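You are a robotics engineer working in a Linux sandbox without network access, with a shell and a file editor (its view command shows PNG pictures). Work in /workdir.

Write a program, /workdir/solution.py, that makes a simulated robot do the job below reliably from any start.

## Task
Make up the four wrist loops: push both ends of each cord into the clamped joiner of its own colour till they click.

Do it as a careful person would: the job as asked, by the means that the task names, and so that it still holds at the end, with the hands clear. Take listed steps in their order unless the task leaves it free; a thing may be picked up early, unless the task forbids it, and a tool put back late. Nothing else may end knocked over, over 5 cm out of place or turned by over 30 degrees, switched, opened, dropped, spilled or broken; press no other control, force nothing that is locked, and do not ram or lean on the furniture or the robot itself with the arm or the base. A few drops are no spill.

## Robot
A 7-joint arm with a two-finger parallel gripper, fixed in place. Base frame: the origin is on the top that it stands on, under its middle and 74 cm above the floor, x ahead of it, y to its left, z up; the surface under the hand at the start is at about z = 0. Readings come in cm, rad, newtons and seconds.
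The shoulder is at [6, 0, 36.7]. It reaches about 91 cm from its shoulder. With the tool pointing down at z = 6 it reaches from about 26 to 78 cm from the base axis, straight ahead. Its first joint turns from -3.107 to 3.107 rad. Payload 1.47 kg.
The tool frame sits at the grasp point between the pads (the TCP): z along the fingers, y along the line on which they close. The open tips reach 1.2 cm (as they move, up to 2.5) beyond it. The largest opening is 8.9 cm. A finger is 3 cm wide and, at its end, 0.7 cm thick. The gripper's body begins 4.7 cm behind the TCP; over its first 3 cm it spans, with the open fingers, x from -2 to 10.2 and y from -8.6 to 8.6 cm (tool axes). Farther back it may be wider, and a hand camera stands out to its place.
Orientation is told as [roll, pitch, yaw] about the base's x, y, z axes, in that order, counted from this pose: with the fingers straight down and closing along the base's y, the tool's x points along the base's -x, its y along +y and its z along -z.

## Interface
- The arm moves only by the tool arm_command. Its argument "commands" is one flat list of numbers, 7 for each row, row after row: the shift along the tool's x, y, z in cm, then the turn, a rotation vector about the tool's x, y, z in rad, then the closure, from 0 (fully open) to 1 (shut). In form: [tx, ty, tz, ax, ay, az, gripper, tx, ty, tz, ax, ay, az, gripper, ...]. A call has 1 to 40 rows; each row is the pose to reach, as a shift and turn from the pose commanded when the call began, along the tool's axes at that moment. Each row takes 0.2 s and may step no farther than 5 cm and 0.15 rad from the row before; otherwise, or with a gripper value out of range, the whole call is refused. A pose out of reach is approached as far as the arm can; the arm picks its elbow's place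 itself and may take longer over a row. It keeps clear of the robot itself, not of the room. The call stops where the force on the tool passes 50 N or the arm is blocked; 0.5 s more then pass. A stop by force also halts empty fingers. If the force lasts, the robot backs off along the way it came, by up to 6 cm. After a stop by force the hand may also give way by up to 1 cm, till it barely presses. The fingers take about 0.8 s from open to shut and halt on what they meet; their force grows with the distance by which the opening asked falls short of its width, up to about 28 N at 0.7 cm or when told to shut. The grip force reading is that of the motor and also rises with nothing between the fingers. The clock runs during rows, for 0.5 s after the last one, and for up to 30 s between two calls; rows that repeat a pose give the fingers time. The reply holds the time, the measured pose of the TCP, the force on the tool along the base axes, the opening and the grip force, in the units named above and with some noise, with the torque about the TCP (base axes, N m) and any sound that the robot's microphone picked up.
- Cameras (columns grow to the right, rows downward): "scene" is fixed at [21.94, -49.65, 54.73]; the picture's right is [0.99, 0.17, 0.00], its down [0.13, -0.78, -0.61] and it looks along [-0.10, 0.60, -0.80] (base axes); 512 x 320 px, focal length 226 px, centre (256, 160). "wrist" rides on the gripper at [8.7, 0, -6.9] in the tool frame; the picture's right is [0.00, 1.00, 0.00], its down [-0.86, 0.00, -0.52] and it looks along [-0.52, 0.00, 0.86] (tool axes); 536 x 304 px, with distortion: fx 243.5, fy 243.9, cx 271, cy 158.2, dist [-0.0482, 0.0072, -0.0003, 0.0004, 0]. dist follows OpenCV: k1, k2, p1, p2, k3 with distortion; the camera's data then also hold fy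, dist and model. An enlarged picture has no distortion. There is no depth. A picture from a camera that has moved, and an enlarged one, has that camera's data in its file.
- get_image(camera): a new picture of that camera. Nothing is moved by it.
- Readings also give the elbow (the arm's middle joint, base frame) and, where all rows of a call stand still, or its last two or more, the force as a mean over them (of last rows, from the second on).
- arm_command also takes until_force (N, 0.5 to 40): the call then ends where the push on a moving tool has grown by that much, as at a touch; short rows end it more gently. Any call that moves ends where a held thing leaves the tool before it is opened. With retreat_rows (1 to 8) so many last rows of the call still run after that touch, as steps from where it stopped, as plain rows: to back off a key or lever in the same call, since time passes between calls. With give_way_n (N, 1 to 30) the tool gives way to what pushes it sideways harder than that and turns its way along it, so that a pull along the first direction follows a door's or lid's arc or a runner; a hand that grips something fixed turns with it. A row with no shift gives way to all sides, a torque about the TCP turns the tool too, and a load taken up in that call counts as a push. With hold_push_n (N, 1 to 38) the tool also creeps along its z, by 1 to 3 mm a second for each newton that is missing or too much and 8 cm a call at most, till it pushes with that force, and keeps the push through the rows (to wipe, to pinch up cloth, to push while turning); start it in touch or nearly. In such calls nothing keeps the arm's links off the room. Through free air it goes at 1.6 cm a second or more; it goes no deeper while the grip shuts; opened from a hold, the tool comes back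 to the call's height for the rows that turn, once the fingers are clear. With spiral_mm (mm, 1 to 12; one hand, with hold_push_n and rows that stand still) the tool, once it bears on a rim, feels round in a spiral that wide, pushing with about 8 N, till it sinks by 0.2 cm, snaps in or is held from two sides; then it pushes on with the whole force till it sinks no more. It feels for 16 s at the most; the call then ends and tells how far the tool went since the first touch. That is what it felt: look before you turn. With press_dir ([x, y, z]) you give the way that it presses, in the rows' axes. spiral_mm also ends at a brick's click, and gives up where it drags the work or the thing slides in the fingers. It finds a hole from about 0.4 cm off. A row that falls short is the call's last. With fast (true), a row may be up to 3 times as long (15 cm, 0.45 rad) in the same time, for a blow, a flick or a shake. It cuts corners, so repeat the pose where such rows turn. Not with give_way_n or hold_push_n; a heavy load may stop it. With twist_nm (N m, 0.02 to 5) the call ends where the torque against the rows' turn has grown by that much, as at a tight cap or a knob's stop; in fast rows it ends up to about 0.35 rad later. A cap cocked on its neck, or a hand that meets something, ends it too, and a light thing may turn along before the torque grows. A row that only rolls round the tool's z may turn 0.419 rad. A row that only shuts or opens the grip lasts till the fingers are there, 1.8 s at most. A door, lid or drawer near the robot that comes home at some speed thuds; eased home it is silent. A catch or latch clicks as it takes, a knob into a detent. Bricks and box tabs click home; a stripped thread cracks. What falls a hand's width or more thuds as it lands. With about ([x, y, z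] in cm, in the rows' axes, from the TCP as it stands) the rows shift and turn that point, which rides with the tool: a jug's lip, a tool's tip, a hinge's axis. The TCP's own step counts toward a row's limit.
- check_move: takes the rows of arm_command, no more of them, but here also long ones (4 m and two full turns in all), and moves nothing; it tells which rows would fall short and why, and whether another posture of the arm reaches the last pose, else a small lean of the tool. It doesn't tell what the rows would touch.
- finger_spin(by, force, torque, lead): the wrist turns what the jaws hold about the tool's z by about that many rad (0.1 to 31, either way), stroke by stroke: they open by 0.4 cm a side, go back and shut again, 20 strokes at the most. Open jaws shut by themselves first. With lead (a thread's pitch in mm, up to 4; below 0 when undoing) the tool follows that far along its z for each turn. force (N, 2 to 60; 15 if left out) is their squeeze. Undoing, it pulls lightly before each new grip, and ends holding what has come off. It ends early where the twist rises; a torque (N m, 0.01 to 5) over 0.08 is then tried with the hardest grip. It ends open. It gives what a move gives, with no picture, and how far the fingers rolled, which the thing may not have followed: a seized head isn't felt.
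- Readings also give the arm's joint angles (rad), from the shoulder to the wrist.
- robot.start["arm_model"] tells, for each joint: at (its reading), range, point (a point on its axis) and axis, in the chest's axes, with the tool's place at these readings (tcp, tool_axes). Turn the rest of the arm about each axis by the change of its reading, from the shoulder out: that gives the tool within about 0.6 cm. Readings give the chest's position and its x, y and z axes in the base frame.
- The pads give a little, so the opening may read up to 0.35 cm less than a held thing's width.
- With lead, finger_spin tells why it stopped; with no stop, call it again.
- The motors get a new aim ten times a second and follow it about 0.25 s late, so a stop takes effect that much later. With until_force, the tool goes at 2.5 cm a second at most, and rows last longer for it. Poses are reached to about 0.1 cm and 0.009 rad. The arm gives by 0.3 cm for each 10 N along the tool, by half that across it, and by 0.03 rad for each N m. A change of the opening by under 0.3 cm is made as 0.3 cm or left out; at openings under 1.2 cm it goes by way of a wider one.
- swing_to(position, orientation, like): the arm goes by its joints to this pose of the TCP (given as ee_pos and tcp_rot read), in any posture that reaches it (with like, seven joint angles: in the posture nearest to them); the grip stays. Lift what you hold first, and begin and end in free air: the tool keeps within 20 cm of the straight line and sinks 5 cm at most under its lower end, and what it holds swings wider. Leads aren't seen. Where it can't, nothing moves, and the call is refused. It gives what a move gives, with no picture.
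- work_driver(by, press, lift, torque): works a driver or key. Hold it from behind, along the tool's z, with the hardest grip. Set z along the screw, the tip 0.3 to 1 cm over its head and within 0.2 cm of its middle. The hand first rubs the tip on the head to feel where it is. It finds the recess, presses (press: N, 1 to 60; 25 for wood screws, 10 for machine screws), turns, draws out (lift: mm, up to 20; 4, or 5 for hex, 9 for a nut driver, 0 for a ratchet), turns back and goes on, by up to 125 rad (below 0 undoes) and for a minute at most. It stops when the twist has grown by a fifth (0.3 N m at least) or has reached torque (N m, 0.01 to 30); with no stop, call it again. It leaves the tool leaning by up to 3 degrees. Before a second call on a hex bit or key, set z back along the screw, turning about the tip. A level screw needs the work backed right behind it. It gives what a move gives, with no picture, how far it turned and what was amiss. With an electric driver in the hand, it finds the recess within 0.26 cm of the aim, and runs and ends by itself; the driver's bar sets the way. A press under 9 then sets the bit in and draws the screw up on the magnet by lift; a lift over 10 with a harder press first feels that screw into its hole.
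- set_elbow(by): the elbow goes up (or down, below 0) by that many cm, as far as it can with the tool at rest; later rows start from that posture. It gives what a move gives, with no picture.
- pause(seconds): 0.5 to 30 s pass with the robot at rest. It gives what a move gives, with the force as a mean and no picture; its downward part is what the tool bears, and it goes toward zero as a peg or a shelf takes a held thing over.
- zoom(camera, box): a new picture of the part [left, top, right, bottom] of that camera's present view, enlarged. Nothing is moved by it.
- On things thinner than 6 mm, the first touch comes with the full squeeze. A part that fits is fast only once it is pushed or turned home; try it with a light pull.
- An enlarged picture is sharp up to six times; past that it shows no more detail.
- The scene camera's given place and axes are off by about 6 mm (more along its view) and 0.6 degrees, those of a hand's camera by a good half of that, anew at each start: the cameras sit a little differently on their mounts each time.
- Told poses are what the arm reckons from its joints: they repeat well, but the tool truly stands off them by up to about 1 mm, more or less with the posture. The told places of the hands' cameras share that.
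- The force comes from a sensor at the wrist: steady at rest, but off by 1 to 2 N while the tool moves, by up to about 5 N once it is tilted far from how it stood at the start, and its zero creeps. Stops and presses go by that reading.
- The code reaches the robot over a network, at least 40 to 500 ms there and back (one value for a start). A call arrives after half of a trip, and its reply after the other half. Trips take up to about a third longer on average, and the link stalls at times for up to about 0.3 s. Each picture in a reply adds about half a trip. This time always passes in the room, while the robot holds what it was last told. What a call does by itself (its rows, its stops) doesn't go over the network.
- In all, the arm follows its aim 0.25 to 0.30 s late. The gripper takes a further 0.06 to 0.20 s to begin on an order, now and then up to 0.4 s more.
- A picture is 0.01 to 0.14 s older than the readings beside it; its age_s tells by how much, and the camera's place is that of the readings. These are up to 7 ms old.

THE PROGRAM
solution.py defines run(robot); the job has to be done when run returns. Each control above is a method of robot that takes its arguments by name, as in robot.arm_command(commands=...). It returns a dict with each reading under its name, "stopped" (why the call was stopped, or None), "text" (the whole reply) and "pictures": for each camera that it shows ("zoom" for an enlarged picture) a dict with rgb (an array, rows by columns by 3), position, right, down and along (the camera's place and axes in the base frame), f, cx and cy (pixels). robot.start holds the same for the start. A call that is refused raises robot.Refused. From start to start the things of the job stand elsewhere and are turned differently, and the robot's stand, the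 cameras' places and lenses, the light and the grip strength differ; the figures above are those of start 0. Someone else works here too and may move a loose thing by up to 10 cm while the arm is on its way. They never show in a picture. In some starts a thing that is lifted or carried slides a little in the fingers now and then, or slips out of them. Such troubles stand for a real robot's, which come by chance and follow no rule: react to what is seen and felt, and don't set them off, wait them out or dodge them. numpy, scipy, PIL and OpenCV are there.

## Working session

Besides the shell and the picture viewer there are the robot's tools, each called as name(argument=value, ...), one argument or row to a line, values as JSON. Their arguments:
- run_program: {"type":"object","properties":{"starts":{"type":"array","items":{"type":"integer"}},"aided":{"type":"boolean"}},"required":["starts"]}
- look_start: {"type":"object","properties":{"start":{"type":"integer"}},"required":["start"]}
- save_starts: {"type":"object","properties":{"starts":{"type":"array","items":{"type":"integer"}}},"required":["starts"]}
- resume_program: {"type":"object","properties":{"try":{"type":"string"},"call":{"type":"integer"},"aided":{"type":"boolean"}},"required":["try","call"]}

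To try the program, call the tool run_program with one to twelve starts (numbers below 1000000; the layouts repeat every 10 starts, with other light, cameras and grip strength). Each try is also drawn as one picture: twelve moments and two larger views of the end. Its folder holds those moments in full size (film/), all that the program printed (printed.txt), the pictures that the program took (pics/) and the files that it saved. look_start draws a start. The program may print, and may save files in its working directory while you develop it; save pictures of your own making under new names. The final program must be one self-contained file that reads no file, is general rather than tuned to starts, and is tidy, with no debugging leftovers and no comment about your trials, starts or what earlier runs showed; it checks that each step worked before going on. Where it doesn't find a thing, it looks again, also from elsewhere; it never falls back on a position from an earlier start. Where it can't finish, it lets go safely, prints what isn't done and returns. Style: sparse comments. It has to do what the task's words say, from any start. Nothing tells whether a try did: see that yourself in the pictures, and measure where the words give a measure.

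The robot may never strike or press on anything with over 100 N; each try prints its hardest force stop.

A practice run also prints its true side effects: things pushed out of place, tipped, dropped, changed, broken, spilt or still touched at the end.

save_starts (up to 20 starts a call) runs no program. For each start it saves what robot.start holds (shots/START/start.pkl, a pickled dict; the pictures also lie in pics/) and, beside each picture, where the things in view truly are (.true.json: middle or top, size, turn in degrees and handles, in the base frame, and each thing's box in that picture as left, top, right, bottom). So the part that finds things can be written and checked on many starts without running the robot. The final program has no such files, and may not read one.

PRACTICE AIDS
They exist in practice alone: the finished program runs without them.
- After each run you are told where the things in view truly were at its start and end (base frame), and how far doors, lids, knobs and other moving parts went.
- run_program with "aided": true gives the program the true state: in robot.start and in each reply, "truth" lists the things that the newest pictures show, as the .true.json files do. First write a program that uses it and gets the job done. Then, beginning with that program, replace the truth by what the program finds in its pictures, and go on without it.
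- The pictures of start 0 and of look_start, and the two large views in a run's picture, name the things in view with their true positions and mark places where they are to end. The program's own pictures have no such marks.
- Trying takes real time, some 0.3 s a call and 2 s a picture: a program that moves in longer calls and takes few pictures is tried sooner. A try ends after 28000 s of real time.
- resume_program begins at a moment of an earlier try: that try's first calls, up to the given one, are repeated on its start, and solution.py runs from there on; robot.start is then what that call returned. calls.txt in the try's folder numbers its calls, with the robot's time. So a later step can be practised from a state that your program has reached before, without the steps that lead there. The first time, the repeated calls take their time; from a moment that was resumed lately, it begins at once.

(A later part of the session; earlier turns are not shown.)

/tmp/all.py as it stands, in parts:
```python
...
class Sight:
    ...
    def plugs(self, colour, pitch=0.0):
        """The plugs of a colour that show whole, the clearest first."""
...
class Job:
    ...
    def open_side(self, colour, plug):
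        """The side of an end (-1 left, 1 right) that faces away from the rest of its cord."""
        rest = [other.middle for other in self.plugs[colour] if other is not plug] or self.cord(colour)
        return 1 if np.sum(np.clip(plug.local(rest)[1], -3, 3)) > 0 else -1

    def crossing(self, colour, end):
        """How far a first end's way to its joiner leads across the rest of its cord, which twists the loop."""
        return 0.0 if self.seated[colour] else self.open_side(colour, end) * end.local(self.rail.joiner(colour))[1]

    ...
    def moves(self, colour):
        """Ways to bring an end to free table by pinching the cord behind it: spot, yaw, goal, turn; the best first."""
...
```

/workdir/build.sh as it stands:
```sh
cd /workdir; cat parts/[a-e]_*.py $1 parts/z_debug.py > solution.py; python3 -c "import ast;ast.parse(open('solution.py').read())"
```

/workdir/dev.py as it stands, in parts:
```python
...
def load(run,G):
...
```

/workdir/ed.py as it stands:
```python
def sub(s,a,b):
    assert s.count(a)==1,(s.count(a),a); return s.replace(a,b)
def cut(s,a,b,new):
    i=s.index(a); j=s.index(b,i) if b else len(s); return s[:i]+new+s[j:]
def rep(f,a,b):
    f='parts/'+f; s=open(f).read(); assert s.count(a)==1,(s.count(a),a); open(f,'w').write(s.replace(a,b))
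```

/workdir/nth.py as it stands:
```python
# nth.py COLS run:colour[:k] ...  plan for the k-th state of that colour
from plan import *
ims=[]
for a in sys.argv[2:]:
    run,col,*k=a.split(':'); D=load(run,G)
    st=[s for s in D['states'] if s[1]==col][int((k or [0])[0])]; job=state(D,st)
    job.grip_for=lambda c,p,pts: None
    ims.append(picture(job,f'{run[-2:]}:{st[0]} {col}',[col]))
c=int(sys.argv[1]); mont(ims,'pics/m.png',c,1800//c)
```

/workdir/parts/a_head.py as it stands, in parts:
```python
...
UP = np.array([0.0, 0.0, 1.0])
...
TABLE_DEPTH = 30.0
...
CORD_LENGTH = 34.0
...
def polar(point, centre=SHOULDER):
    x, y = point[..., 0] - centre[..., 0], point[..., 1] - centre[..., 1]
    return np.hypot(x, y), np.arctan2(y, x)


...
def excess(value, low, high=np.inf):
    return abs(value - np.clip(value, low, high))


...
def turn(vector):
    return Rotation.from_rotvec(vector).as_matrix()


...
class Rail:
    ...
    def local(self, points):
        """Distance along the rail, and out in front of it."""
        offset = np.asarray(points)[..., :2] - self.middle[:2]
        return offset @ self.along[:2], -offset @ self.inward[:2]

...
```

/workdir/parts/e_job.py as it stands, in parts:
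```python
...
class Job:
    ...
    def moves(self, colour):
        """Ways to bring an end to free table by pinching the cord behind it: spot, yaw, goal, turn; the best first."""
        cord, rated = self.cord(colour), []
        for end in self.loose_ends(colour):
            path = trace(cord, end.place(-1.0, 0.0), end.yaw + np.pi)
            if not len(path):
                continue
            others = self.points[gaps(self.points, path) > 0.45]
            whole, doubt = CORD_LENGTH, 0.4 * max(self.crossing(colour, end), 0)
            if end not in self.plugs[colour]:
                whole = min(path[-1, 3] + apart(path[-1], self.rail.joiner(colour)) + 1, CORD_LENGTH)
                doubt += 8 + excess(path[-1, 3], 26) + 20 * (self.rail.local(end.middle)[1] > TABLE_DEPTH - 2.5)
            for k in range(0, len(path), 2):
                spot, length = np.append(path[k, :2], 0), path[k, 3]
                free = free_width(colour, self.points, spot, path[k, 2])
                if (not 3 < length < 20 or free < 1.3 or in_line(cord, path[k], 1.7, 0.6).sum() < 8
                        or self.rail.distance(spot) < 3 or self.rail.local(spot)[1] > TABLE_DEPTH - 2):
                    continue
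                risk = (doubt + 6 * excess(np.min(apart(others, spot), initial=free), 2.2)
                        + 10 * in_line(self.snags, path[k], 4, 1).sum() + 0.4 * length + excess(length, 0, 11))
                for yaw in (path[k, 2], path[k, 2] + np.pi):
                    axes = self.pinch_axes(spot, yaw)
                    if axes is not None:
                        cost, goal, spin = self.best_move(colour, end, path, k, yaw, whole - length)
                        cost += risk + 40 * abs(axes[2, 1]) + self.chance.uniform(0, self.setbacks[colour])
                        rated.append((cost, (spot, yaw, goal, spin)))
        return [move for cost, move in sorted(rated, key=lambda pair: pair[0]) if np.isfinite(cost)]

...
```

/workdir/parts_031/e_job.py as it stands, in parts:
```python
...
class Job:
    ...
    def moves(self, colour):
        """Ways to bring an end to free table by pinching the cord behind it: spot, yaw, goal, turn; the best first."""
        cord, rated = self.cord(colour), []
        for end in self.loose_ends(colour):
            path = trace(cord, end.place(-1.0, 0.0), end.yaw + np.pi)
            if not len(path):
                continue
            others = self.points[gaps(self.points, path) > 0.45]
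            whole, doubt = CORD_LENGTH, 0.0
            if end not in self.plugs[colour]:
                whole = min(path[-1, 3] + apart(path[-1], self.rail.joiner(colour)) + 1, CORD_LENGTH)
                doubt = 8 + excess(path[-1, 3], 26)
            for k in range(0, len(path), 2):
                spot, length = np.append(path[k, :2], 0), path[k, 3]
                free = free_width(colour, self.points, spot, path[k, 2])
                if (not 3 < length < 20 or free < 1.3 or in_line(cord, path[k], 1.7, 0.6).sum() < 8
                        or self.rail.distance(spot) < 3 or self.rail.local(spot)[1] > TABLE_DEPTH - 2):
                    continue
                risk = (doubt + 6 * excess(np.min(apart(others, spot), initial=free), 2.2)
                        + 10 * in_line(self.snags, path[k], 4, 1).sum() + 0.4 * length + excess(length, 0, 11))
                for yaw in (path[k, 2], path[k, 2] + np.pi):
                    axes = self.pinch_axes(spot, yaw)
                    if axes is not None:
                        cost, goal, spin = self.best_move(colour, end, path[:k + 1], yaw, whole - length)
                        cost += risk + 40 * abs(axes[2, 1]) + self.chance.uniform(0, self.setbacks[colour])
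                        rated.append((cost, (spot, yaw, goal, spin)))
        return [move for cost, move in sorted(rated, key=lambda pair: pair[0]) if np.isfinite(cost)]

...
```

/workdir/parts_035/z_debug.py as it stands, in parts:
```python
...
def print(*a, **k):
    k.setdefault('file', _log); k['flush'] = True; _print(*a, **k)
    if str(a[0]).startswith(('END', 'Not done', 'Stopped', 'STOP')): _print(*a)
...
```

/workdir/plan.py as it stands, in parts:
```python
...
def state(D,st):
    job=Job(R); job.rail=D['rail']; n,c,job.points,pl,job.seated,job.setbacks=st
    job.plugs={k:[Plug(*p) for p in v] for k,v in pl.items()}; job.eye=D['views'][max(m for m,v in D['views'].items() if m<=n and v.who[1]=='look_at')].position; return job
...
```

View /workdir/pics/m.png

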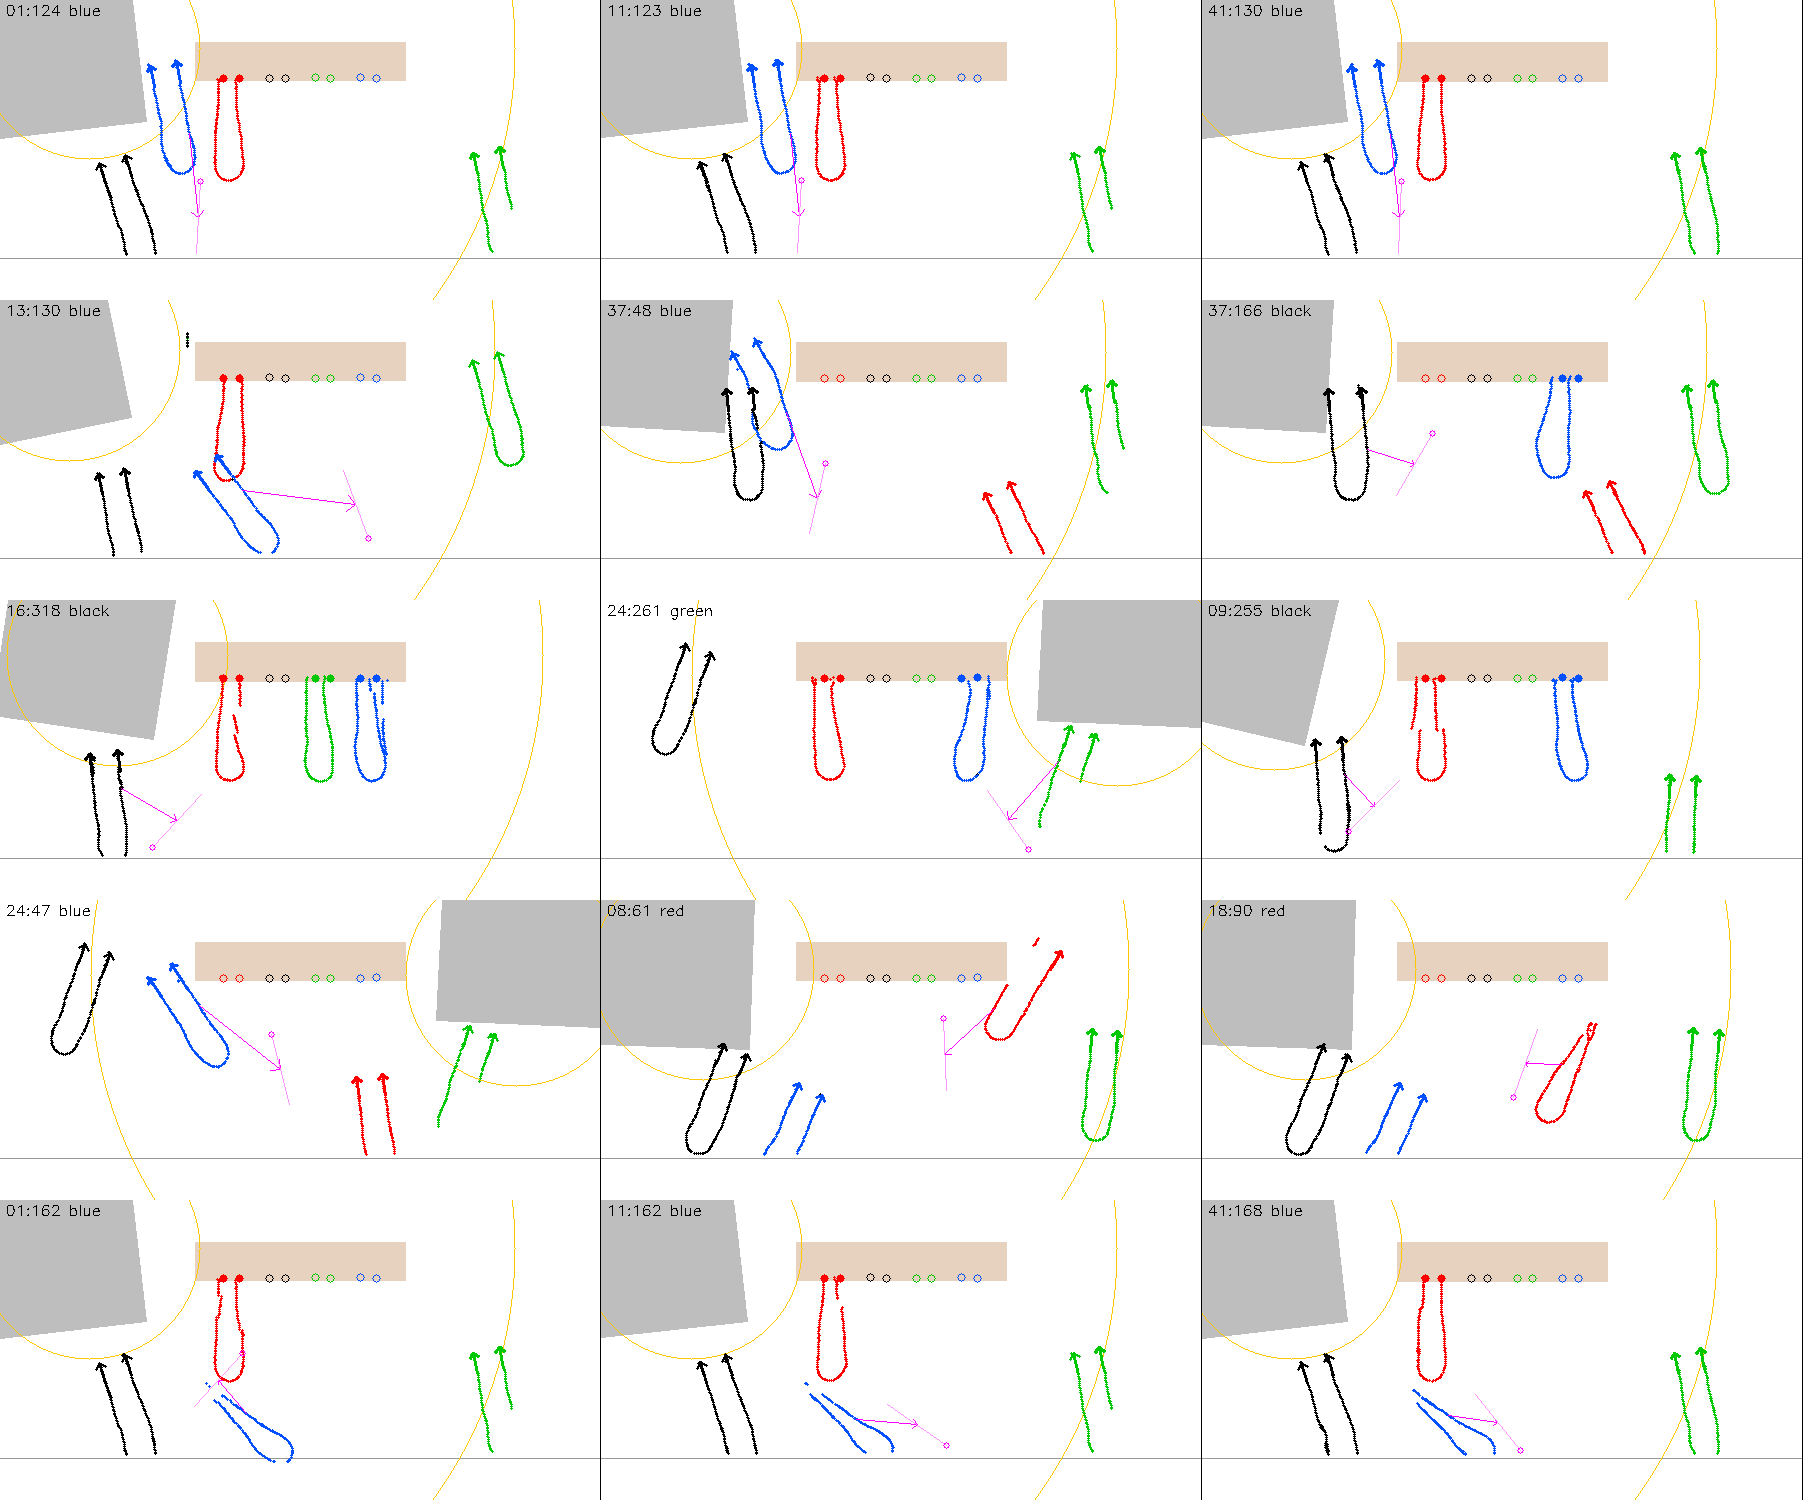

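```bash
cd /workdir && cat > t_tmp.py <<'E'
from plan import *
for run,col,k in (('035_start101','blue',1),('035_start111','blue',1),('035_start151','blue',1),('034_start131','black',0),('034_start101','black',1)):
    D=load(run,G); st=[s for s in D['states'] if s[1]==col][k]; job=state(D,st); L=lambda p:np.round(job.rail.local(p),1).tolist()
    bm=job.best_move
    def spy(colour,end,path,k,yaw,slack):
        r=bm(colour,end,path,k,yaw,slack); spot=np.append(path[k,:2],0)
        plug=r[1]+turn(UP*r[2])@(end.middle-spot)
        rows.setdefault((str(L(end.middle)),job.open_side(col,end),round(job.crossing(col,end)),float(path[-1,3])),[]).append((round(r[0],1),'len',path[k,3],'spot',L(spot),'goal',L(r[1]),round(r[2],1),'plug',L(plug))); return r
    rows={}; job.best_move=spy; job.moves(col)
    for e,r in rows.items(): print(e,*sorted(r)[0])
    print()
E
python3 t_tmp.py
```

```text
('[-14.1, 20.5]', -1, 33, 13.5) 15.3 len 6.5 spot [-9.1, 26.1] goal [-13.7, 20.5] 1.2 plug [-20.7, 23.2]
('[-4.1, 30.7]', 1, 34, 13.5) 14.3 len 8.5 spot [-10.7, 24.2] goal [-10.7, 24.2] -2.4 plug [-20.1, 23.9]
('[-15.7, 17.3]', -1, 32, 20.0) 13.0 len 6.5 spot [-9.7, 21.9] goal [-14.2, 18.4] 1.5 plug [-19.2, 24.0]
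('[-2.4, 30.8]', -1, 19, 20.0) 12.0 len 13.5 spot [-10.5, 21.4] goal [-4.5, 20.7] 0.6 plug [7.5, 23.9]
('[-15.6, 17.5]', -1, 32, 19.5) 12.7 len 6.0 spot [-10.0, 21.8] goal [-14.4, 18.2] 1.5 plug [-19.1, 23.5]

('[-16.1, 17.5]', 1, -27, 18.5) 9.9 len 5.5 spot [-10.7, 21.2] goal [1.7, 23.9] -0.3 plug [-2.4, 18.7]
('[-1.5, 29.3]', -1, -5, 18.5) 7.9 len 11.5 spot [-10.3, 21.4] goal [-4.8, 16.8] 1.5 plug [3.6, 8.6]
('[-16.1, 17.5]', 1, -27, 18.0) 10.0 len 5.5 spot [-10.6, 21.2] goal [-0.3, 24.1] -0.3 plug [-4.4, 19.0]
('[-6.0, 29.0]', 1, 34, 14.5) 12.6 len 6.5 spot [-11.0, 23.5] goal [-11.4, 19.5] -2.1 plug [-18.7, 21.0]
('[-5.9, 29.1]', 1, 34, 14.5) 12.4 len 7.5 spot [-11.6, 22.8] goal [-10.1, 18.6] -2.1 plug [-18.3, 20.4]

('[-14.0, 20.6]', -1, 33, 10.5) 15.6 len 6.5 spot [-9.0, 26.2] goal [-13.6, 20.7] 1.2 plug [-20.6, 23.3]
('[-6.4, 29.2]', 1, 34, 10.5) 12.5 len 7.5 spot [-12.0, 22.8] goal [-10.4, 18.6] -2.1 plug [-18.8, 20.3]
('[-13.8, 20.8]', -1, 33, 10.5) 16.1 len 6.5 spot [-8.8, 26.4] goal [-13.5, 20.8] 1.2 plug [-20.5, 23.5]
('[-6.2, 29.3]', 1, 34, 10.5) 12.4 len 8.5 spot [-12.5, 22.3] goal [-11.0, 18.1] -2.1 plug [-20.3, 20.0]
('[-13.3, 19.1]', -1, 31, 15.5) 14.8 len 3.5 spot [-9.7, 21.9] goal [-4.0, 19.2] 1.5 plug [-7.0, 22.5]
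('[-1.4, 29.4]', -1, -5, 15.5) 7.9 len 11.5 spot [-10.2, 21.6] goal [-4.4, 18.9] 1.5 plug [4.0, 10.7]

('[-31.8, 17.3]', 1, -33, 12.0) 7.3 len 8.5 spot [-28.6, 26.2] goal [-24.8, 23.8] -1.2 plug [-17.6, 17.5]
('[-27.5, 30.0]', -1, -30, 12.5) 6.1 len 10.0 spot [-31.1, 19.7] goal [-31.1, 19.7] 1.2 plug [-20.1, 20.0]
('[-31.7, 17.5]', 1, -33, 12.0) 7.1 len 8.5 spot [-28.5, 26.5] goal [-24.8, 24.1] -1.2 plug [-17.6, 17.9]
('[-27.5, 29.8]', -1, -30, 12.0) 6.2 len 9.5 spot [-31.0, 19.9] goal [-31.2, 17.9] 0.9 plug [-21.3, 21.4]
('[-31.7, 17.6]', 1, -33, 12.0) 7.1 len 8.5 spot [-28.5, 26.5] goal [-24.8, 24.1] -1.2 plug [-17.6, 17.9]
('[-27.5, 29.9]', -1, -30, 12.0) 6.2 len 9.5 spot [-31.0, 20.0] goal [-31.2, 18.0] 0.9 plug [-21.3, 21.4]

('[-35.4, 13.8]', -1, 34, 33.5) 12.6 len 5.5 spot [-31.4, 18.9] goal [-31.4, 18.9] 1.8 plug [-35.5, 24.0]
('[-33.8, 16.8]', -1, 34, 33.0) 12.4 len 5.5 spot [-29.0, 21.3] goal [-25.3, 18.9] 1.5 plug [-30.1, 23.3]
('[-35.3, 14.0]', -1, 34, 33.5) 12.6 len 6.5 spot [-30.6, 19.7] goal [-28.8, 17.5] 1.8 plug [-33.3, 23.5]
('[-33.0, 15.8]', 1, -24, 33.0) 7.7 len 6.5 spot [-26.4, 19.4] goal [-24.2, 21.1] -2.1 plug [-17.8, 17.2]
('[-35.4, 13.9]', -1, 34, 33.5) 12.6 len 5.5 spot [-31.3, 19.0] goal [-29.3, 18.8] 1.8 plug [-33.4, 23.8]
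```

```bash
cd /workdir && python3 - <<'E'
from ed import *
rep('e_job.py','''            whole, doubt = CORD_LENGTH, 0.4 * max(self.crossing(colour, end), 0)
            if end not in self.plugs[colour]:
''','''            whole, doubt = CORD_LENGTH, 0.0
            if end not in self.plugs[colour]:
                end.yaw = polar(end.middle, path[:14][-1])[1]
''')
rep('e_job.py','''                doubt += 8 + excess(path[-1, 3], 26) + 20 * (self.rail.local(end.middle)[1] > TABLE_DEPTH - 2.5)
''','''                doubt = 8 + excess(path[-1, 3], 26) + 20 * (self.rail.local(end.middle)[1] > TABLE_DEPTH - 2.5)
            doubt += 0.4 * max(self.crossing(colour, end), 0)
''')
E
awk '$1>=366 && $1<=395' runs/035_start123/trace.txt | sed 's/ q \[.*\] e \[[^]]*\]//' | cut -c1-135 | awk 'NR<6||NR%2==0||NR>24'; grep -n "check_grip\|line_up" runs/035_start123/log.txt | sed -n 13,16p; python3 nth.py 3 035_start118:red:1 035_start101:blue:1 035_start111:blue:1 035_start141:blue:1 035_start151:blue:1 034_start131:black 034_start101:black:1 034_start123:black:1 035_start101:blue:4 >/dev/null
```

```text
366 550.7 glide<carry<g [43.71, -20.34, 5.15] [-0.002, 0.0, 1.374] F [-0.5, -0.1, 0.3] w 0.99 28.0  
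367 zoom close_up<check_grip<g 3.59 times; it has an f, cx and cy of its own 
368 553.3 straight<line_up<g [44.27, -17.12, 5.12] [-0.003, 0.0, 1.374] F [-0.1, -0.2, -0.4] w 0.99 27.9  
369 zoom close_up<line_up<g 5.87 times; it has an f, cx and cy of its own 
370 555.2 straight<line_up<g [44.65, -15.56, 5.15] [0.005, 0.004, 1.374] F [-0.3, 0.4, -0.2] w 0.99 28.0  
371 556.1 straight<settle<line_up [44.64, -15.57, 5.15] [-0.003, 0.0, 1.374] F [0.0, 0.3, -0.5] w 0.99 27.8  
373 558.7 straight<press<g [44.63, -15.36, 5.2] [-0.003, 0.0, 1.374] F [-0.15, 0.14, -0.48] w 0.99 28.3  
375 561.3 straight<press<g [44.65, -15.14, 5.19] [0.004, 0.007, 1.372] F [-0.36, -2.09, -0.47] w 0.99 27.8  
377 563.9 straight<press<g [44.7, -15.07, 5.15] [0.0, 0.003, 1.372] F [-1.44, -5.41, -0.58] w 0.99 27.5  
379 566.5 straight<press<g [44.76, -14.83, 5.1] [0.002, 0.009, 1.372] F [-0.82, -8.63, -3.31] w 0.99 27.5  
381 569.2 straight<press<g [44.77, -14.81, 5.09] [0.0, 0.004, 1.375] F [-2.0, -12.58, -1.72] w 0.99 27.8  
383 571.8 straight<press<g [44.79, -14.69, 5.1] [0.0, 0.008, 1.37] F [-3.18, -17.0, -1.63] w 0.99 28.5  
385 574.4 straight<press<g [44.81, -14.61, 5.12] [-0.002, 0.009, 1.369] F [-4.6, -20.33, -0.23] w 0.99 27.3  
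387 576.9 straight<press<g [44.88, -14.39, 5.11] [0.0, 0.005, 1.372] F [-4.89, -23.13, -0.19] w 0.99 28.0  
389 579.6 straight<press<g [44.92, -14.05, 5.13] [0.002, 0.005, 1.372] F [-5.42, -23.16, 0.4] w 0.99 27.7  
390 580.9 straight<press<g [44.94, -13.92, 5.14] [-0.005, 0.004, 1.376] F [-4.86, -23.63, 0.35] w 0.99 27.5  
391 582.0 straight<press<g [44.94, -13.91, 5.14] [-0.005, 0.005, 1.376] F [0.0, -1.0, 0.5] w 0.99 28.2  
392 583.3 open_to<rear_push<g [44.93, -13.91, 5.13] [-0.005, 0.005, 1.376] F [-0.26, -0.54, 0.2] w 1.59 0.1  
393 584.2 straight<settle<rear_push [44.41, -16.64, 5.13] [-0.002, -0.004, 1.375] F [-0.2, 0.1, 0.1] w 1.59 0.1  
394 585.9 open_to<rear_push<g [44.39, -16.71, 5.15] [-0.002, -0.002, 1.375] F [-0.62, -0.6, 0.3] w 0.12 24.1  
395 587.4 straight<fit_end<work_on [44.29, -17.23, 5.1] [-0.004, -0.005, 1.379] F [-0.8, -3.5, -0.2] w 0.12 24.4  stopped in row 5: the
85:[366-367] check_grip ([-1.11 -0.    2.2 ]) -> ([-2.86 -0.04  2.19] -0.004) 
86:[367-371] line_up ([ 45.26 -12.53   2.95] [-2.86 -0.04  2.19] [[-0.2  -0.98 -0.  ]
104:[441-442] check_grip ([-1.05 -0.    2.21]) -> ([-2.8  -0.06  2.29] 0.062) 
105:[442-448] line_up ([ 45.26 -12.53   2.95] [-2.8  -0.06  2.29] [[-0.19 -0.98  0.01]
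```

View /workdir/pics/m.png

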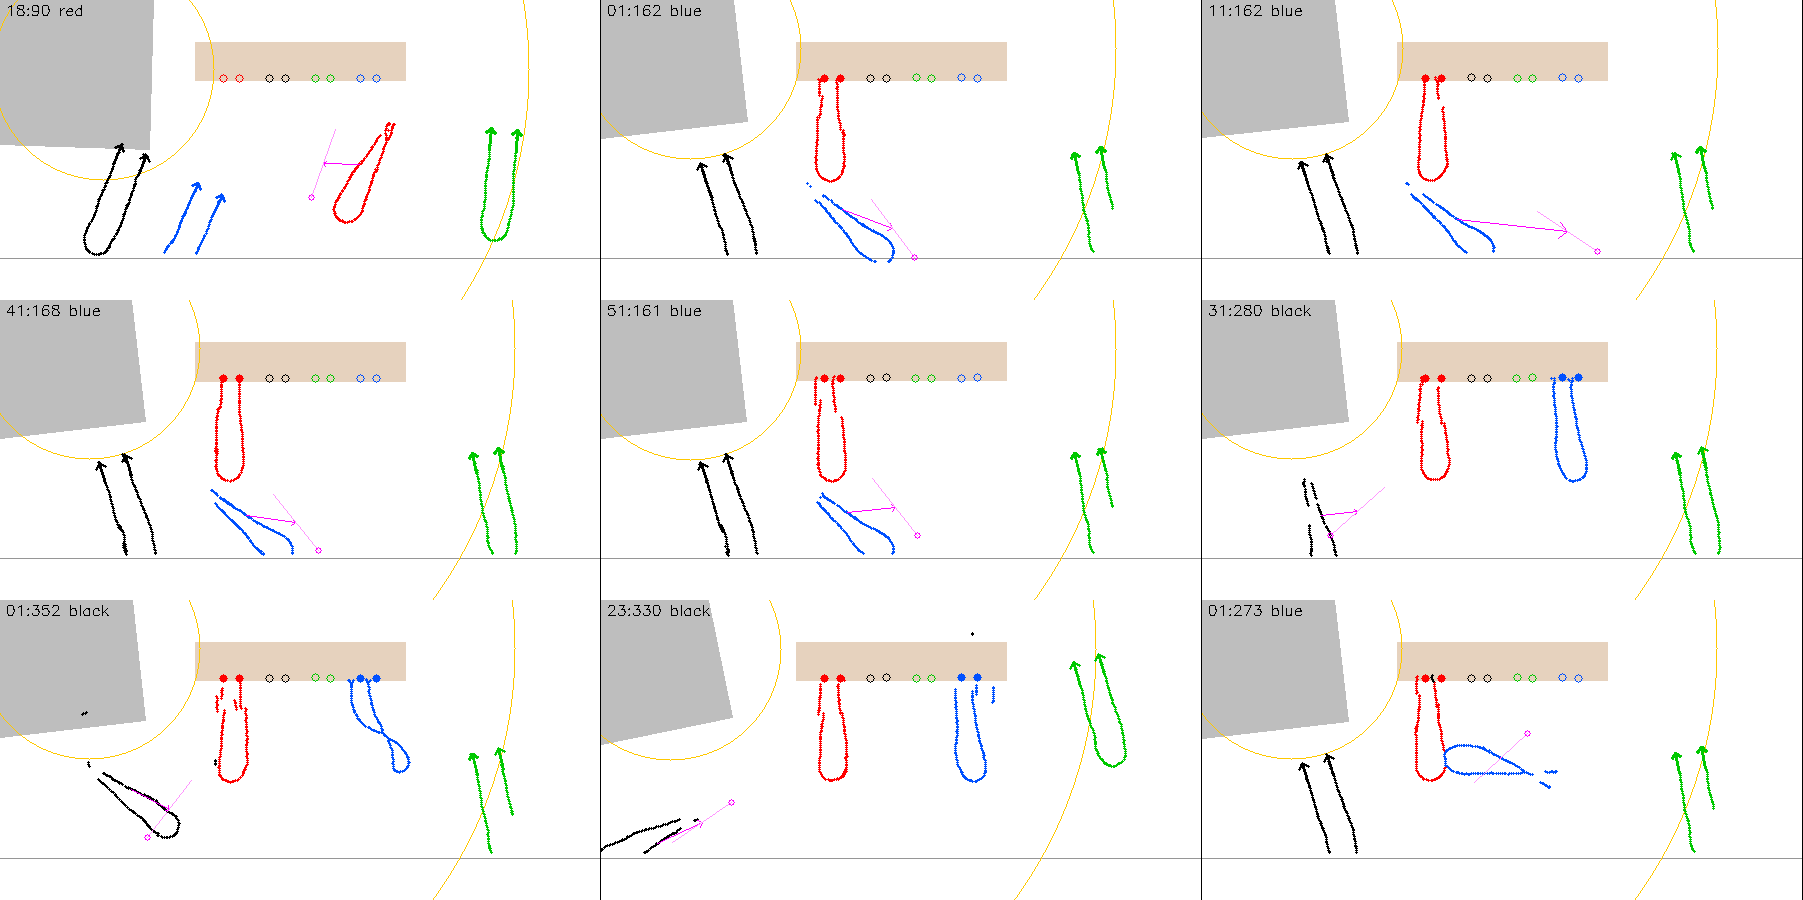

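```bash
cd /workdir && sh build.sh
```

```text
(no output)
```

run_program(
  starts=[101,111,141,151,123,143,134,144,118,128,167,126],
)

```text
start 101: the program ran to its end; ended at 622 s after 420 calls; force stops 0; side effects: none; picture: runs/038_start101/film.png
truly, at the start (base frame, cm): red loop cord middle [49.5, -30.7, 0.3]; red cord end middle [47.8, -20.9, 0.5], turned -3.0 degrees; red cord end middle [52.2, -21.2, 0.5], turned -3.0 degrees; black loop cord middle [10.0, -29.9, 0.3]; black cord end middle [5.9, -20.8, 0.5], turned 12.0 degrees; black cord end middle [10.2, -19.9, 0.5], turned 12.0 degrees; green loop cord middle [70.8, -35.4, 0.3]; green cord end middle [67.8, -25.9, 0.5], turned 5.0 degrees; green cord end middle [72.2, -25.5, 0.5], turned 5.0 degrees; blue loop cord middle [18.6, -15.2, 0.3]
truly, at the end (base frame, cm): red loop cord middle [27.8, -17.5, 1.6]; red cord end middle [27.6, -7.9, 2.9], turned -6.0 degrees; red cord end middle [30.2, -8.1, 3.0], turned -6.0 degrees; black loop cord middle [35.7, -18.4, 1.6]; black cord end middle [35.1, -8.8, 3.0], turned -6.0 degrees; black cord end middle [37.7, -9.0, 2.9], turned -6.0 degrees; green loop cord middle [42.7, -19.1, 1.6]; green cord end middle [42.7, -9.5, 3.0], turned -6.0 degrees; green cord end middle [45.3, -9.8, 3.0], turned -6.0 degrees; blue loop cord middle [50.8, -20.0, 1.6]; blue cord end middle [50.3, -10.4, 3.0], turned -6.0 degrees; blue cord end middle [52.8, -10.7, 2.9], turned -6.0 degrees; wrist loop card middle [46.5, 8.2, 9.0], turned -8.0 degrees
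END t 621.8 calls 420 pics 48 real 1031 failures {'red': 2, 'black': 2, 'green': 2, 'blue': 3}

start 111: the program ran to its end; ended at 610 s after 445 calls; force stops 0; side effects: none; picture: runs/038_start111/film.png
truly, at the start (base frame, cm): red loop cord middle [49.5, -30.7, 0.3]; red cord end middle [47.8, -20.9, 0.5], turned -3.0 degrees; red cord end middle [52.2, -21.2, 0.5], turned -3.0 degrees; black loop cord middle [10.0, -29.9, 0.3]; black cord end middle [5.9, -20.8, 0.5], turned 12.0 degrees; black cord end middle [10.2, -19.9, 0.5], turned 12.0 degrees; green loop cord middle [70.8, -35.4, 0.3]; green cord end middle [67.8, -25.9, 0.5], turned 5.0 degrees; green cord end middle [72.2, -25.5, 0.5], turned 5.0 degrees; blue loop cord middle [18.6, -15.2, 0.3]; blue cord end middle [15.8, -5.7, 0.5], turned 3.0 degrees; blue cord end middle [20.2, -5.4, 0.5], turned 3.0 degrees
truly, at the end (base frame, cm): red loop cord middle [27.7, -17.5, 1.6]; red cord end middle [27.6, -7.9, 2.9], turned -6.0 degrees; red cord end middle [30.2, -8.1, 3.0], turned -6.0 degrees; black loop cord middle [35.3, -18.3, 1.6]; black cord end middle [35.1, -8.7, 3.0], turned -6.0 degrees; black cord end middle [37.7, -8.9, 2.9], turned -6.0 degrees; green loop cord middle [42.7, -19.1, 1.6]; green cord end middle [42.7, -9.5, 2.9], turned -6.0 degrees; green cord end middle [45.3, -9.8, 3.0], turned -6.0 degrees; blue loop cord middle [50.9, -20.0, 1.6]; blue cord end middle [50.2, -10.4, 3.0], turned -6.0 degrees; blue cord end middle [52.8, -10.6, 2.9], turned -6.0 degrees; wrist loop card middle [46.5, 8.2, 9.0], turned -8.0 degrees
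END t 609.9 calls 445 pics 49 real 1009 failures {'red': 2, 'black': 2, 'green': 2, 'blue': 3}

start 141: the program ran to its end; ended at 735 s after 437 calls; force stops 0; side effects: none; picture: runs/038_start141/film.png
truly, at the start (base frame, cm): red loop cord middle [49.5, -30.7, 0.3]; red cord end middle [47.8, -20.9, 0.5], turned -3.0 degrees; red cord end middle [52.2, -21.2, 0.5], turned -3.0 degrees; black loop cord middle [10.0, -29.9, 0.3]; black cord end middle [5.9, -20.8, 0.5], turned 12.0 degrees; black cord end middle [10.2, -19.9, 0.5], turned 12.0 degrees; green loop cord middle [70.8, -35.4, 0.3]; green cord end middle [67.8, -25.9, 0.5], turned 5.0 degrees; green cord end middle [72.2, -25.5, 0.5], turned 5.0 degrees; blue loop cord middle [18.6, -15.2, 0.3]; blue cord end middle [15.8, -5.7, 0.5], turned 3.0 degrees; blue cord end middle [20.2, -5.4, 0.5], turned 3.0 degrees; wrist loop card middle [46.5, 8.2, 9.0], turned -8.0 degrees
truly, at the end (base frame, cm): red loop cord middle [27.7, -17.5, 1.6]; red cord end middle [27.6, -7.9, 2.9], turned -6.0 degrees; red cord end middle [30.2, -8.2, 2.9], turned -6.0 degrees; black loop cord middle [35.7, -18.4, 1.6]; black cord end middle [35.1, -8.7, 3.0], turned -6.0 degrees; black cord end middle [37.7, -9.0, 2.9], turned -6.0 degrees; green loop cord middle [42.6, -19.1, 1.6]; green cord end middle [42.7, -9.5, 3.0], turned -6.0 degrees; green cord end middle [45.3, -9.8, 3.0], turned -6.0 degrees; blue loop cord middle [50.9, -20.0, 1.6]; blue cord end middle [50.3, -10.3, 2.9], turned -6.0 degrees; blue cord end middle [52.9, -10.6, 2.9], turned -6.0 degrees; wrist loop card middle [46.5, 8.2, 9.0], turned -8.0 degrees
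END t 734.5 calls 437 pics 49 real 1180 failures {'red': 2, 'black': 2, 'green': 2, 'blue': 3}

start 151: the program ran to its end; ended at 612 s after 429 calls; force stops 0; side effects: none; picture: runs/038_start151/film.png
truly, at the start (base frame, cm): red loop cord middle [49.5, -30.7, 0.3]; red cord end middle [47.8, -20.9, 0.5], turned -3.0 degrees; red cord end middle [52.2, -21.2, 0.5], turned -3.0 degrees; black loop cord middle [10.0, -29.9, 0.3]; black cord end middle [5.9, -20.8, 0.5], turned 12.0 degrees; black cord end middle [10.2, -19.9, 0.5], turned 12.0 degrees; green loop cord middle [70.8, -35.4, 0.3]; green cord end middle [67.8, -25.9, 0.5], turned 5.0 degrees; green cord end middle [72.2, -25.5, 0.5], turned 5.0 degrees; blue loop cord middle [18.6, -15.2, 0.3]; wrist loop card middle [46.5, 8.2, 9.0], turned -8.0 degrees
truly, at the end (base frame, cm): red loop cord middle [27.7, -17.5, 1.5]; red cord end middle [27.6, -8.0, 2.9], turned -6.0 degrees; red cord end middle [30.2, -8.1, 2.9], turned -6.0 degrees; black loop cord middle [35.6, -18.4, 1.6]; black cord end middle [35.2, -8.7, 2.9], turned -6.0 degrees; black cord end middle [37.7, -9.0, 2.9], turned -6.0 degrees; green loop cord middle [42.7, -19.1, 1.6]; green cord end middle [42.7, -9.5, 2.9], turned -6.0 degrees; green cord end middle [45.3, -9.8, 3.0], turned -6.0 degrees; blue loop cord middle [50.8, -20.0, 1.6]; blue cord end middle [50.3, -10.3, 2.9], turned -6.0 degrees; blue cord end middle [52.8, -10.7, 2.9], turned -6.0 degrees; wrist loop card middle [46.5, 8.2, 9.0], turned -8.0 degrees
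END t 611.5 calls 429 pics 48 real 1029 failures {'red': 2, 'black': 2, 'green': 2, 'blue': 3}

start 123: the program ran to its end; ended at 646 s after 437 calls; force stops 0; side effects: none; picture: runs/038_start123/film.png
truly, at the start (base frame, cm): red loop cord middle [48.2, -36.2, 0.3]; red cord end middle [47.7, -26.3, 0.5], turned -10.0 degrees; red cord end middle [52.0, -27.1, 0.5], turned -10.0 degrees; black loop cord middle [8.9, -32.7, 0.2]; green loop cord middle [74.6, -26.0, 0.3]; green cord end middle [71.6, -16.5, 0.5], turned 5.0 degrees; green cord end middle [76.0, -16.1, 0.5], turned 5.0 degrees; blue loop cord middle [29.6, -33.4, 0.3]; blue cord end middle [23.5, -25.6, 0.5], turned 25.0 degrees; blue cord end middle [27.5, -23.7, 0.5], turned 25.0 degrees
truly, at the end (base frame, cm): red loop cord middle [29.5, -19.8, 1.6]; red cord end middle [30.2, -10.2, 2.9], turned -11.0 degrees; red cord end middle [32.8, -10.7, 3.0], turned -11.0 degrees; black loop cord middle [37.2, -21.3, 1.6]; black cord end middle [37.7, -11.6, 3.0], turned -11.0 degrees; black cord end middle [40.2, -12.3, 2.9], turned -11.0 degrees; green loop cord middle [44.3, -22.7, 1.6]; green cord end middle [45.1, -13.1, 2.9], turned -11.0 degrees; green cord end middle [47.7, -13.6, 2.9], turned -11.0 degrees; blue loop cord middle [52.3, -24.2, 1.6]; blue cord end middle [52.6, -14.6, 3.0], turned -11.0 degrees; blue cord end middle [55.1, -15.1, 3.0], turned -11.0 degrees; wrist loop card middle [42.3, 7.7, 9.0], turned -10.0 degrees
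END t 646.4 calls 437 pics 49 real 1081 failures {'red': 2, 'black': 2, 'green': 2, 'blue': 3}

start 143: the program ran to its end; ended at 611 s after 449 calls; force stops 0; side effects: none; picture: runs/038_start143/film.png
truly, at the start (base frame, cm): red loop cord middle [48.1, -36.2, 0.3]; red cord end middle [47.7, -26.3, 0.5], turned -11.0 degrees; red cord end middle [52.0, -27.1, 0.5], turned -11.0 degrees; black loop cord middle [8.9, -32.7, 0.2]; black cord end middle [6.7, -23.0, 0.5], turned 0.0 degrees; black cord end middle [11.1, -23.0, 0.5], turned 0.0 degrees; green loop cord middle [74.6, -26.0, 0.3]; green cord end middle [71.6, -16.5, 0.5], turned 5.0 degrees; green cord end middle [76.0, -16.2, 0.5], turned 5.0 degrees; blue loop cord middle [29.6, -33.4, 0.3]; blue cord end middle [23.5, -25.6, 0.5], turned 25.0 degrees; blue cord end middle [27.5, -23.7, 0.5], turned 25.0 degrees
truly, at the end (base frame, cm): red loop cord middle [29.6, -19.8, 1.6]; red cord end middle [30.2, -10.2, 2.9], turned -11.0 degrees; red cord end middle [32.8, -10.7, 2.9], turned -11.0 degrees; black loop cord middle [37.3, -21.3, 1.6]; black cord end middle [37.7, -11.6, 3.0], turned -11.0 degrees; black cord end middle [40.2, -12.2, 2.9], turned -11.0 degrees; green loop cord middle [44.3, -22.7, 1.6]; green cord end middle [45.1, -13.1, 2.9], turned -11.0 degrees; green cord end middle [47.7, -13.6, 3.0], turned -11.0 degrees; blue loop cord middle [52.3, -24.3, 1.6]; blue cord end middle [52.6, -14.6, 2.9], turned -11.0 degrees; blue cord end middle [55.1, -15.1, 2.9], turned -11.0 degrees; wrist loop card middle [42.3, 7.7, 9.0], turned -10.0 degrees
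END t 610.7 calls 449 pics 49 real 1063 failures {'red': 2, 'black': 2, 'green': 2, 'blue': 3}

start 134: the program ran to its end; ended at 706 s after 470 calls; force stops 0; side effects: none; picture: runs/038_start134/film.png
truly, at the start (base frame, cm): red loop cord middle [35.1, -21.7, 0.2]; red cord end middle [25.9, -25.6, 0.5], turned 100.0 degrees; red cord end middle [25.2, -21.3, 0.5], turned 100.0 degrees; black loop cord middle [15.3, -73.3, 0.3]; black cord end middle [5.4, -72.4, 0.5], turned 72.0 degrees; black cord end middle [6.8, -68.2, 0.5], turned 72.0 degrees; green loop cord middle [26.4, -8.3, 0.3]; green cord end middle [16.5, -8.0, 0.5], turned 75.0 degrees; green cord end middle [17.6, -3.7, 0.5], turned 75.0 degrees; blue loop cord middle [17.2, -52.6, 0.3]; blue cord end middle [10.6, -60.0, 0.5], turned 125.0 degrees; blue cord end middle [8.0, -56.5, 0.5], turned 125.0 degrees; wrist loop card middle [-11.7, -43.5, 9.0], turned 92.0 degrees
truly, at the end (base frame, cm): red loop cord middle [18.6, -46.6, 1.6]; red cord end middle [9.2, -48.7, 2.9], turned 92.0 degrees; red cord end middle [9.0, -46.1, 2.9], turned 93.0 degrees; black loop cord middle [18.3, -39.0, 1.5]; black cord end middle [8.8, -41.1, 2.9], turned 93.0 degrees; black cord end middle [8.7, -38.5, 2.9], turned 93.0 degrees; green loop cord middle [17.9, -31.8, 1.6]; green cord end middle [8.4, -33.5, 2.9], turned 92.0 degrees; green cord end middle [8.3, -30.9, 3.0], turned 92.0 degrees; blue loop cord middle [17.7, -23.9, 1.6]; blue cord end middle [8.2, -25.9, 3.0], turned 93.0 degrees; blue cord end middle [8.1, -23.3, 3.0], turned 93.0 degrees; wrist loop card middle [-11.7, -43.5, 9.0], turned 92.0 degrees
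END t 705.9 calls 470 pics 52 real 1184 failures {'red': 2, 'black': 2, 'green': 3, 'blue': 3}

start 144: the program ran to its end; ended at 900 s after 588 calls; force stops 0; side effects: none; picture: runs/038_start144/film.png
truly, at the start (base frame, cm): red loop cord middle [35.1, -21.7, 0.2]; red cord end middle [25.9, -25.6, 0.5], turned 100.0 degrees; red cord end middle [25.2, -21.3, 0.5], turned 100.0 degrees; black loop cord middle [15.3, -73.3, 0.3]; black cord end middle [5.4, -72.4, 0.5], turned 72.0 degrees; black cord end middle [6.8, -68.2, 0.5], turned 72.0 degrees; green loop cord middle [26.4, -8.3, 0.3]; blue loop cord middle [17.2, -52.6, 0.3]; blue cord end middle [10.6, -60.0, 0.5], turned 125.0 degrees; blue cord end middle [8.0, -56.5, 0.5], turned 125.0 degrees
truly, at the end (base frame, cm): red loop cord middle [18.6, -47.0, 1.6]; red cord end middle [9.1, -48.7, 2.9], turned 92.0 degrees; red cord end middle [9.0, -46.1, 2.9], turned 93.0 degrees; black loop cord middle [18.3, -38.8, 1.7]; black cord end middle [8.8, -41.1, 3.0], turned 92.0 degrees; black cord end middle [8.7, -38.5, 2.9], turned 93.0 degrees; green loop cord middle [18.0, -31.5, 1.6]; green cord end middle [8.5, -33.5, 2.9], turned 92.0 degrees; green cord end middle [8.4, -30.9, 2.9], turned 92.0 degrees; blue loop cord middle [17.6, -24.2, 1.6]; blue cord end middle [8.1, -25.9, 3.0], turned 92.0 degrees; blue cord end middle [8.1, -23.3, 2.9], turned 93.0 degrees; wrist loop card middle [-11.7, -43.5, 9.0], turned 92.0 degrees
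END t 899.8 calls 588 pics 61 real 1515 failures {'red': 3, 'black': 5, 'green': 3, 'blue': 3}

start 118: the program ran to its end; ended at 764 s after 534 calls; force stops 0; side effects: none; picture: runs/038_start118/film.png
truly, at the start (base frame, cm): red loop cord middle [57.7, -4.1, 0.3]; red cord end middle [60.7, 5.4, 0.5], turned -31.0 degrees; red cord end middle [64.5, 3.2, 0.5], turned -31.0 degrees; black loop cord middle [7.6, -23.9, 0.3]; black cord end middle [8.9, -14.0, 0.5], turned -20.0 degrees; green loop cord middle [72.5, -19.7, 0.3]; green cord end middle [70.9, -9.9, 0.5], turned -3.0 degrees; green cord end middle [75.3, -10.1, 0.5], turned -3.0 degrees; blue loop cord middle [19.9, -30.0, 0.2]; wrist loop card middle [37.6, 16.4, 9.0], turned 6.0 degrees
truly, at the end (base frame, cm): red loop cord middle [27.4, -11.0, 1.6]; red cord end middle [28.7, -1.4, 2.9], turned 2.0 degrees; black loop cord middle [34.9, -10.8, 1.6]; black cord end middle [33.7, -1.3, 3.0], turned 1.0 degrees; black cord end middle [36.3, -1.2, 2.9], turned 2.0 degrees; green loop cord middle [42.7, -10.6, 1.6]; green cord end middle [41.3, -1.1, 2.9], turned 1.0 degrees; green cord end middle [43.9, -1.0, 3.0], turned 2.0 degrees; blue loop cord middle [50.8, -10.3, 1.6]; blue cord end middle [48.9, -0.8, 3.0], turned 2.0 degrees; blue cord end middle [51.5, -0.8, 2.9], turned 2.0 degrees; wrist loop card middle [37.6, 16.4, 9.0], turned 6.0 degrees
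END t 764.4 calls 534 pics 62 real 1265 failures {'red': 5, 'black': 3, 'green': 2, 'blue': 2}

start 128: the program ran to its end; ended at 650 s after 474 calls; force stops 0; side effects: none; picture: runs/038_start128/film.png
truly, at the start (base frame, cm): red loop cord middle [57.7, -4.1, 0.3]; red cord end middle [60.7, 5.4, 0.5], turned -31.0 degrees; black loop cord middle [7.6, -23.9, 0.3]; black cord end middle [8.9, -14.0, 0.5], turned -20.0 degrees; black cord end middle [13.0, -15.5, 0.5], turned -20.0 degrees; green loop cord middle [72.5, -19.7, 0.3]; green cord end middle [70.9, -9.9, 0.5], turned -3.0 degrees; green cord end middle [75.3, -10.1, 0.5], turned -3.0 degrees; blue loop cord middle [19.9, -30.0, 0.2]; blue cord end middle [21.6, -20.2, 0.5], turned -22.0 degrees; blue cord end middle [25.7, -21.9, 0.5], turned -22.0 degrees
truly, at the end (base frame, cm): red loop cord middle [27.5, -11.0, 1.6]; red cord end middle [28.7, -1.5, 3.0], turned 1.0 degrees; black loop cord middle [34.9, -10.8, 1.6]; black cord end middle [33.7, -1.2, 2.9], turned 2.0 degrees; black cord end middle [36.3, -1.2, 2.9], turned 2.0 degrees; green loop cord middle [42.7, -10.7, 1.6]; green cord end middle [41.3, -1.2, 2.9], turned 1.0 degrees; green cord end middle [43.9, -1.1, 3.0], turned 2.0 degrees; blue loop cord middle [50.8, -10.3, 1.6]; blue cord end middle [48.9, -0.8, 3.0], turned 2.0 degrees; blue cord end middle [51.5, -0.8, 3.0], turned 2.0 degrees; wrist loop card middle [37.6, 16.4, 9.0], turned 6.0 degrees
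END t 649.7 calls 474 pics 53 real 1076 failures {'red': 3, 'black': 3, 'green': 2, 'blue': 2}

start 167: the program ran to its end; ended at 645 s after 472 calls; force stops 0; side effects: none; picture: runs/038_start167/film.png
truly, at the start (base frame, cm): red loop cord middle [65.3, -29.3, 0.2]; red cord end middle [58.7, -21.9, 0.5], turned 28.0 degrees; red cord end middle [62.6, -19.8, 0.5], turned 28.0 degrees; black loop cord middle [17.9, -16.7, 0.3]; black cord end middle [14.3, -7.5, 0.5], turned 9.0 degrees; black cord end middle [18.6, -6.8, 0.5], turned 9.0 degrees; green loop cord middle [78.4, -12.3, 0.3]; green cord end middle [74.0, -3.4, 0.5], turned 14.0 degrees; green cord end middle [78.3, -2.4, 0.5], turned 14.0 degrees; blue loop cord middle [21.2, -8.6, 0.4]; blue cord end middle [15.6, -1.0, 0.5], turned 33.0 degrees; wrist loop card middle [42.2, 16.2, 9.0], turned 1.0 degrees
truly, at the end (base frame, cm): red loop cord middle [31.9, -12.9, 1.6]; red cord end middle [30.2, -3.5, 2.9], turned 3.0 degrees; red cord end middle [32.8, -3.3, 3.0], turned 3.0 degrees; black loop cord middle [39.4, -12.6, 1.6]; black cord end middle [37.8, -3.1, 2.9], turned 3.0 degrees; black cord end middle [40.4, -2.9, 2.9], turned 4.0 degrees; green loop cord middle [47.0, -12.1, 1.6]; green cord end middle [45.4, -2.6, 2.9], turned 3.0 degrees; green cord end middle [48.0, -2.5, 2.9], turned 4.0 degrees; blue loop cord middle [53.3, -11.5, 1.6]; blue cord end middle [53.0, -2.2, 3.0], turned 3.0 degrees; blue cord end middle [55.6, -2.0, 3.0], turned 4.0 degrees; wrist loop card middle [42.2, 16.2, 9.0], turned 1.0 degrees
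END t 644.6 calls 472 pics 59 real 1067 failures {'red': 2, 'black': 3, 'green': 2, 'blue': 3}

start 126: the program ran to its end; ended at 620 s after 442 calls; force stops 0; side effects: none; picture: runs/038_start126/film.png
truly, at the start (base frame, cm): red loop cord middle [61.2, -2.1, 0.3]; red cord end middle [56.9, 6.8, 0.5], turned 12.0 degrees; red cord end middle [61.2, 7.8, 0.5], turned 12.0 degrees; black loop cord middle [8.9, -27.3, 0.3]; black cord end middle [4.2, -18.6, 0.5], turned 15.0 degrees; black cord end middle [8.5, -17.4, 0.5], turned 15.0 degrees; green loop cord middle [70.8, -7.3, 0.3]; green cord end middle [64.0, -0.1, 0.5], turned 30.0 degrees; green cord end middle [67.6, 2.1, 0.5], turned 32.0 degrees; blue loop cord middle [18.4, -24.8, 0.3]; wrist loop card middle [38.4, 19.6, 9.0], turned 0.0 degrees
truly, at the end (base frame, cm): red loop cord middle [26.6, -11.1, 1.6]; red cord end middle [26.7, -1.4, 3.0], turned 9.0 degrees; black loop cord middle [34.0, -9.9, 1.6]; black cord end middle [31.6, -0.7, 2.9], turned 9.0 degrees; black cord end middle [34.2, -0.2, 2.9], turned 9.0 degrees; green loop cord middle [41.6, -8.8, 1.6]; green cord end middle [39.1, 0.4, 2.9], turned 8.0 degrees; green cord end middle [41.7, 0.9, 2.9], turned 9.0 degrees; blue loop cord middle [49.6, -7.5, 1.6]; blue cord end middle [46.6, 1.7, 3.0], turned 9.0 degrees; blue cord end middle [49.2, 2.1, 3.0], turned 9.0 degrees; wrist loop card middle [38.4, 19.6, 9.0], turned 0.0 degrees
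END t 619.9 calls 442 pics 50 real 1063 failures {'red': 2, 'black': 3, 'green': 2, 'blue': 2}
```

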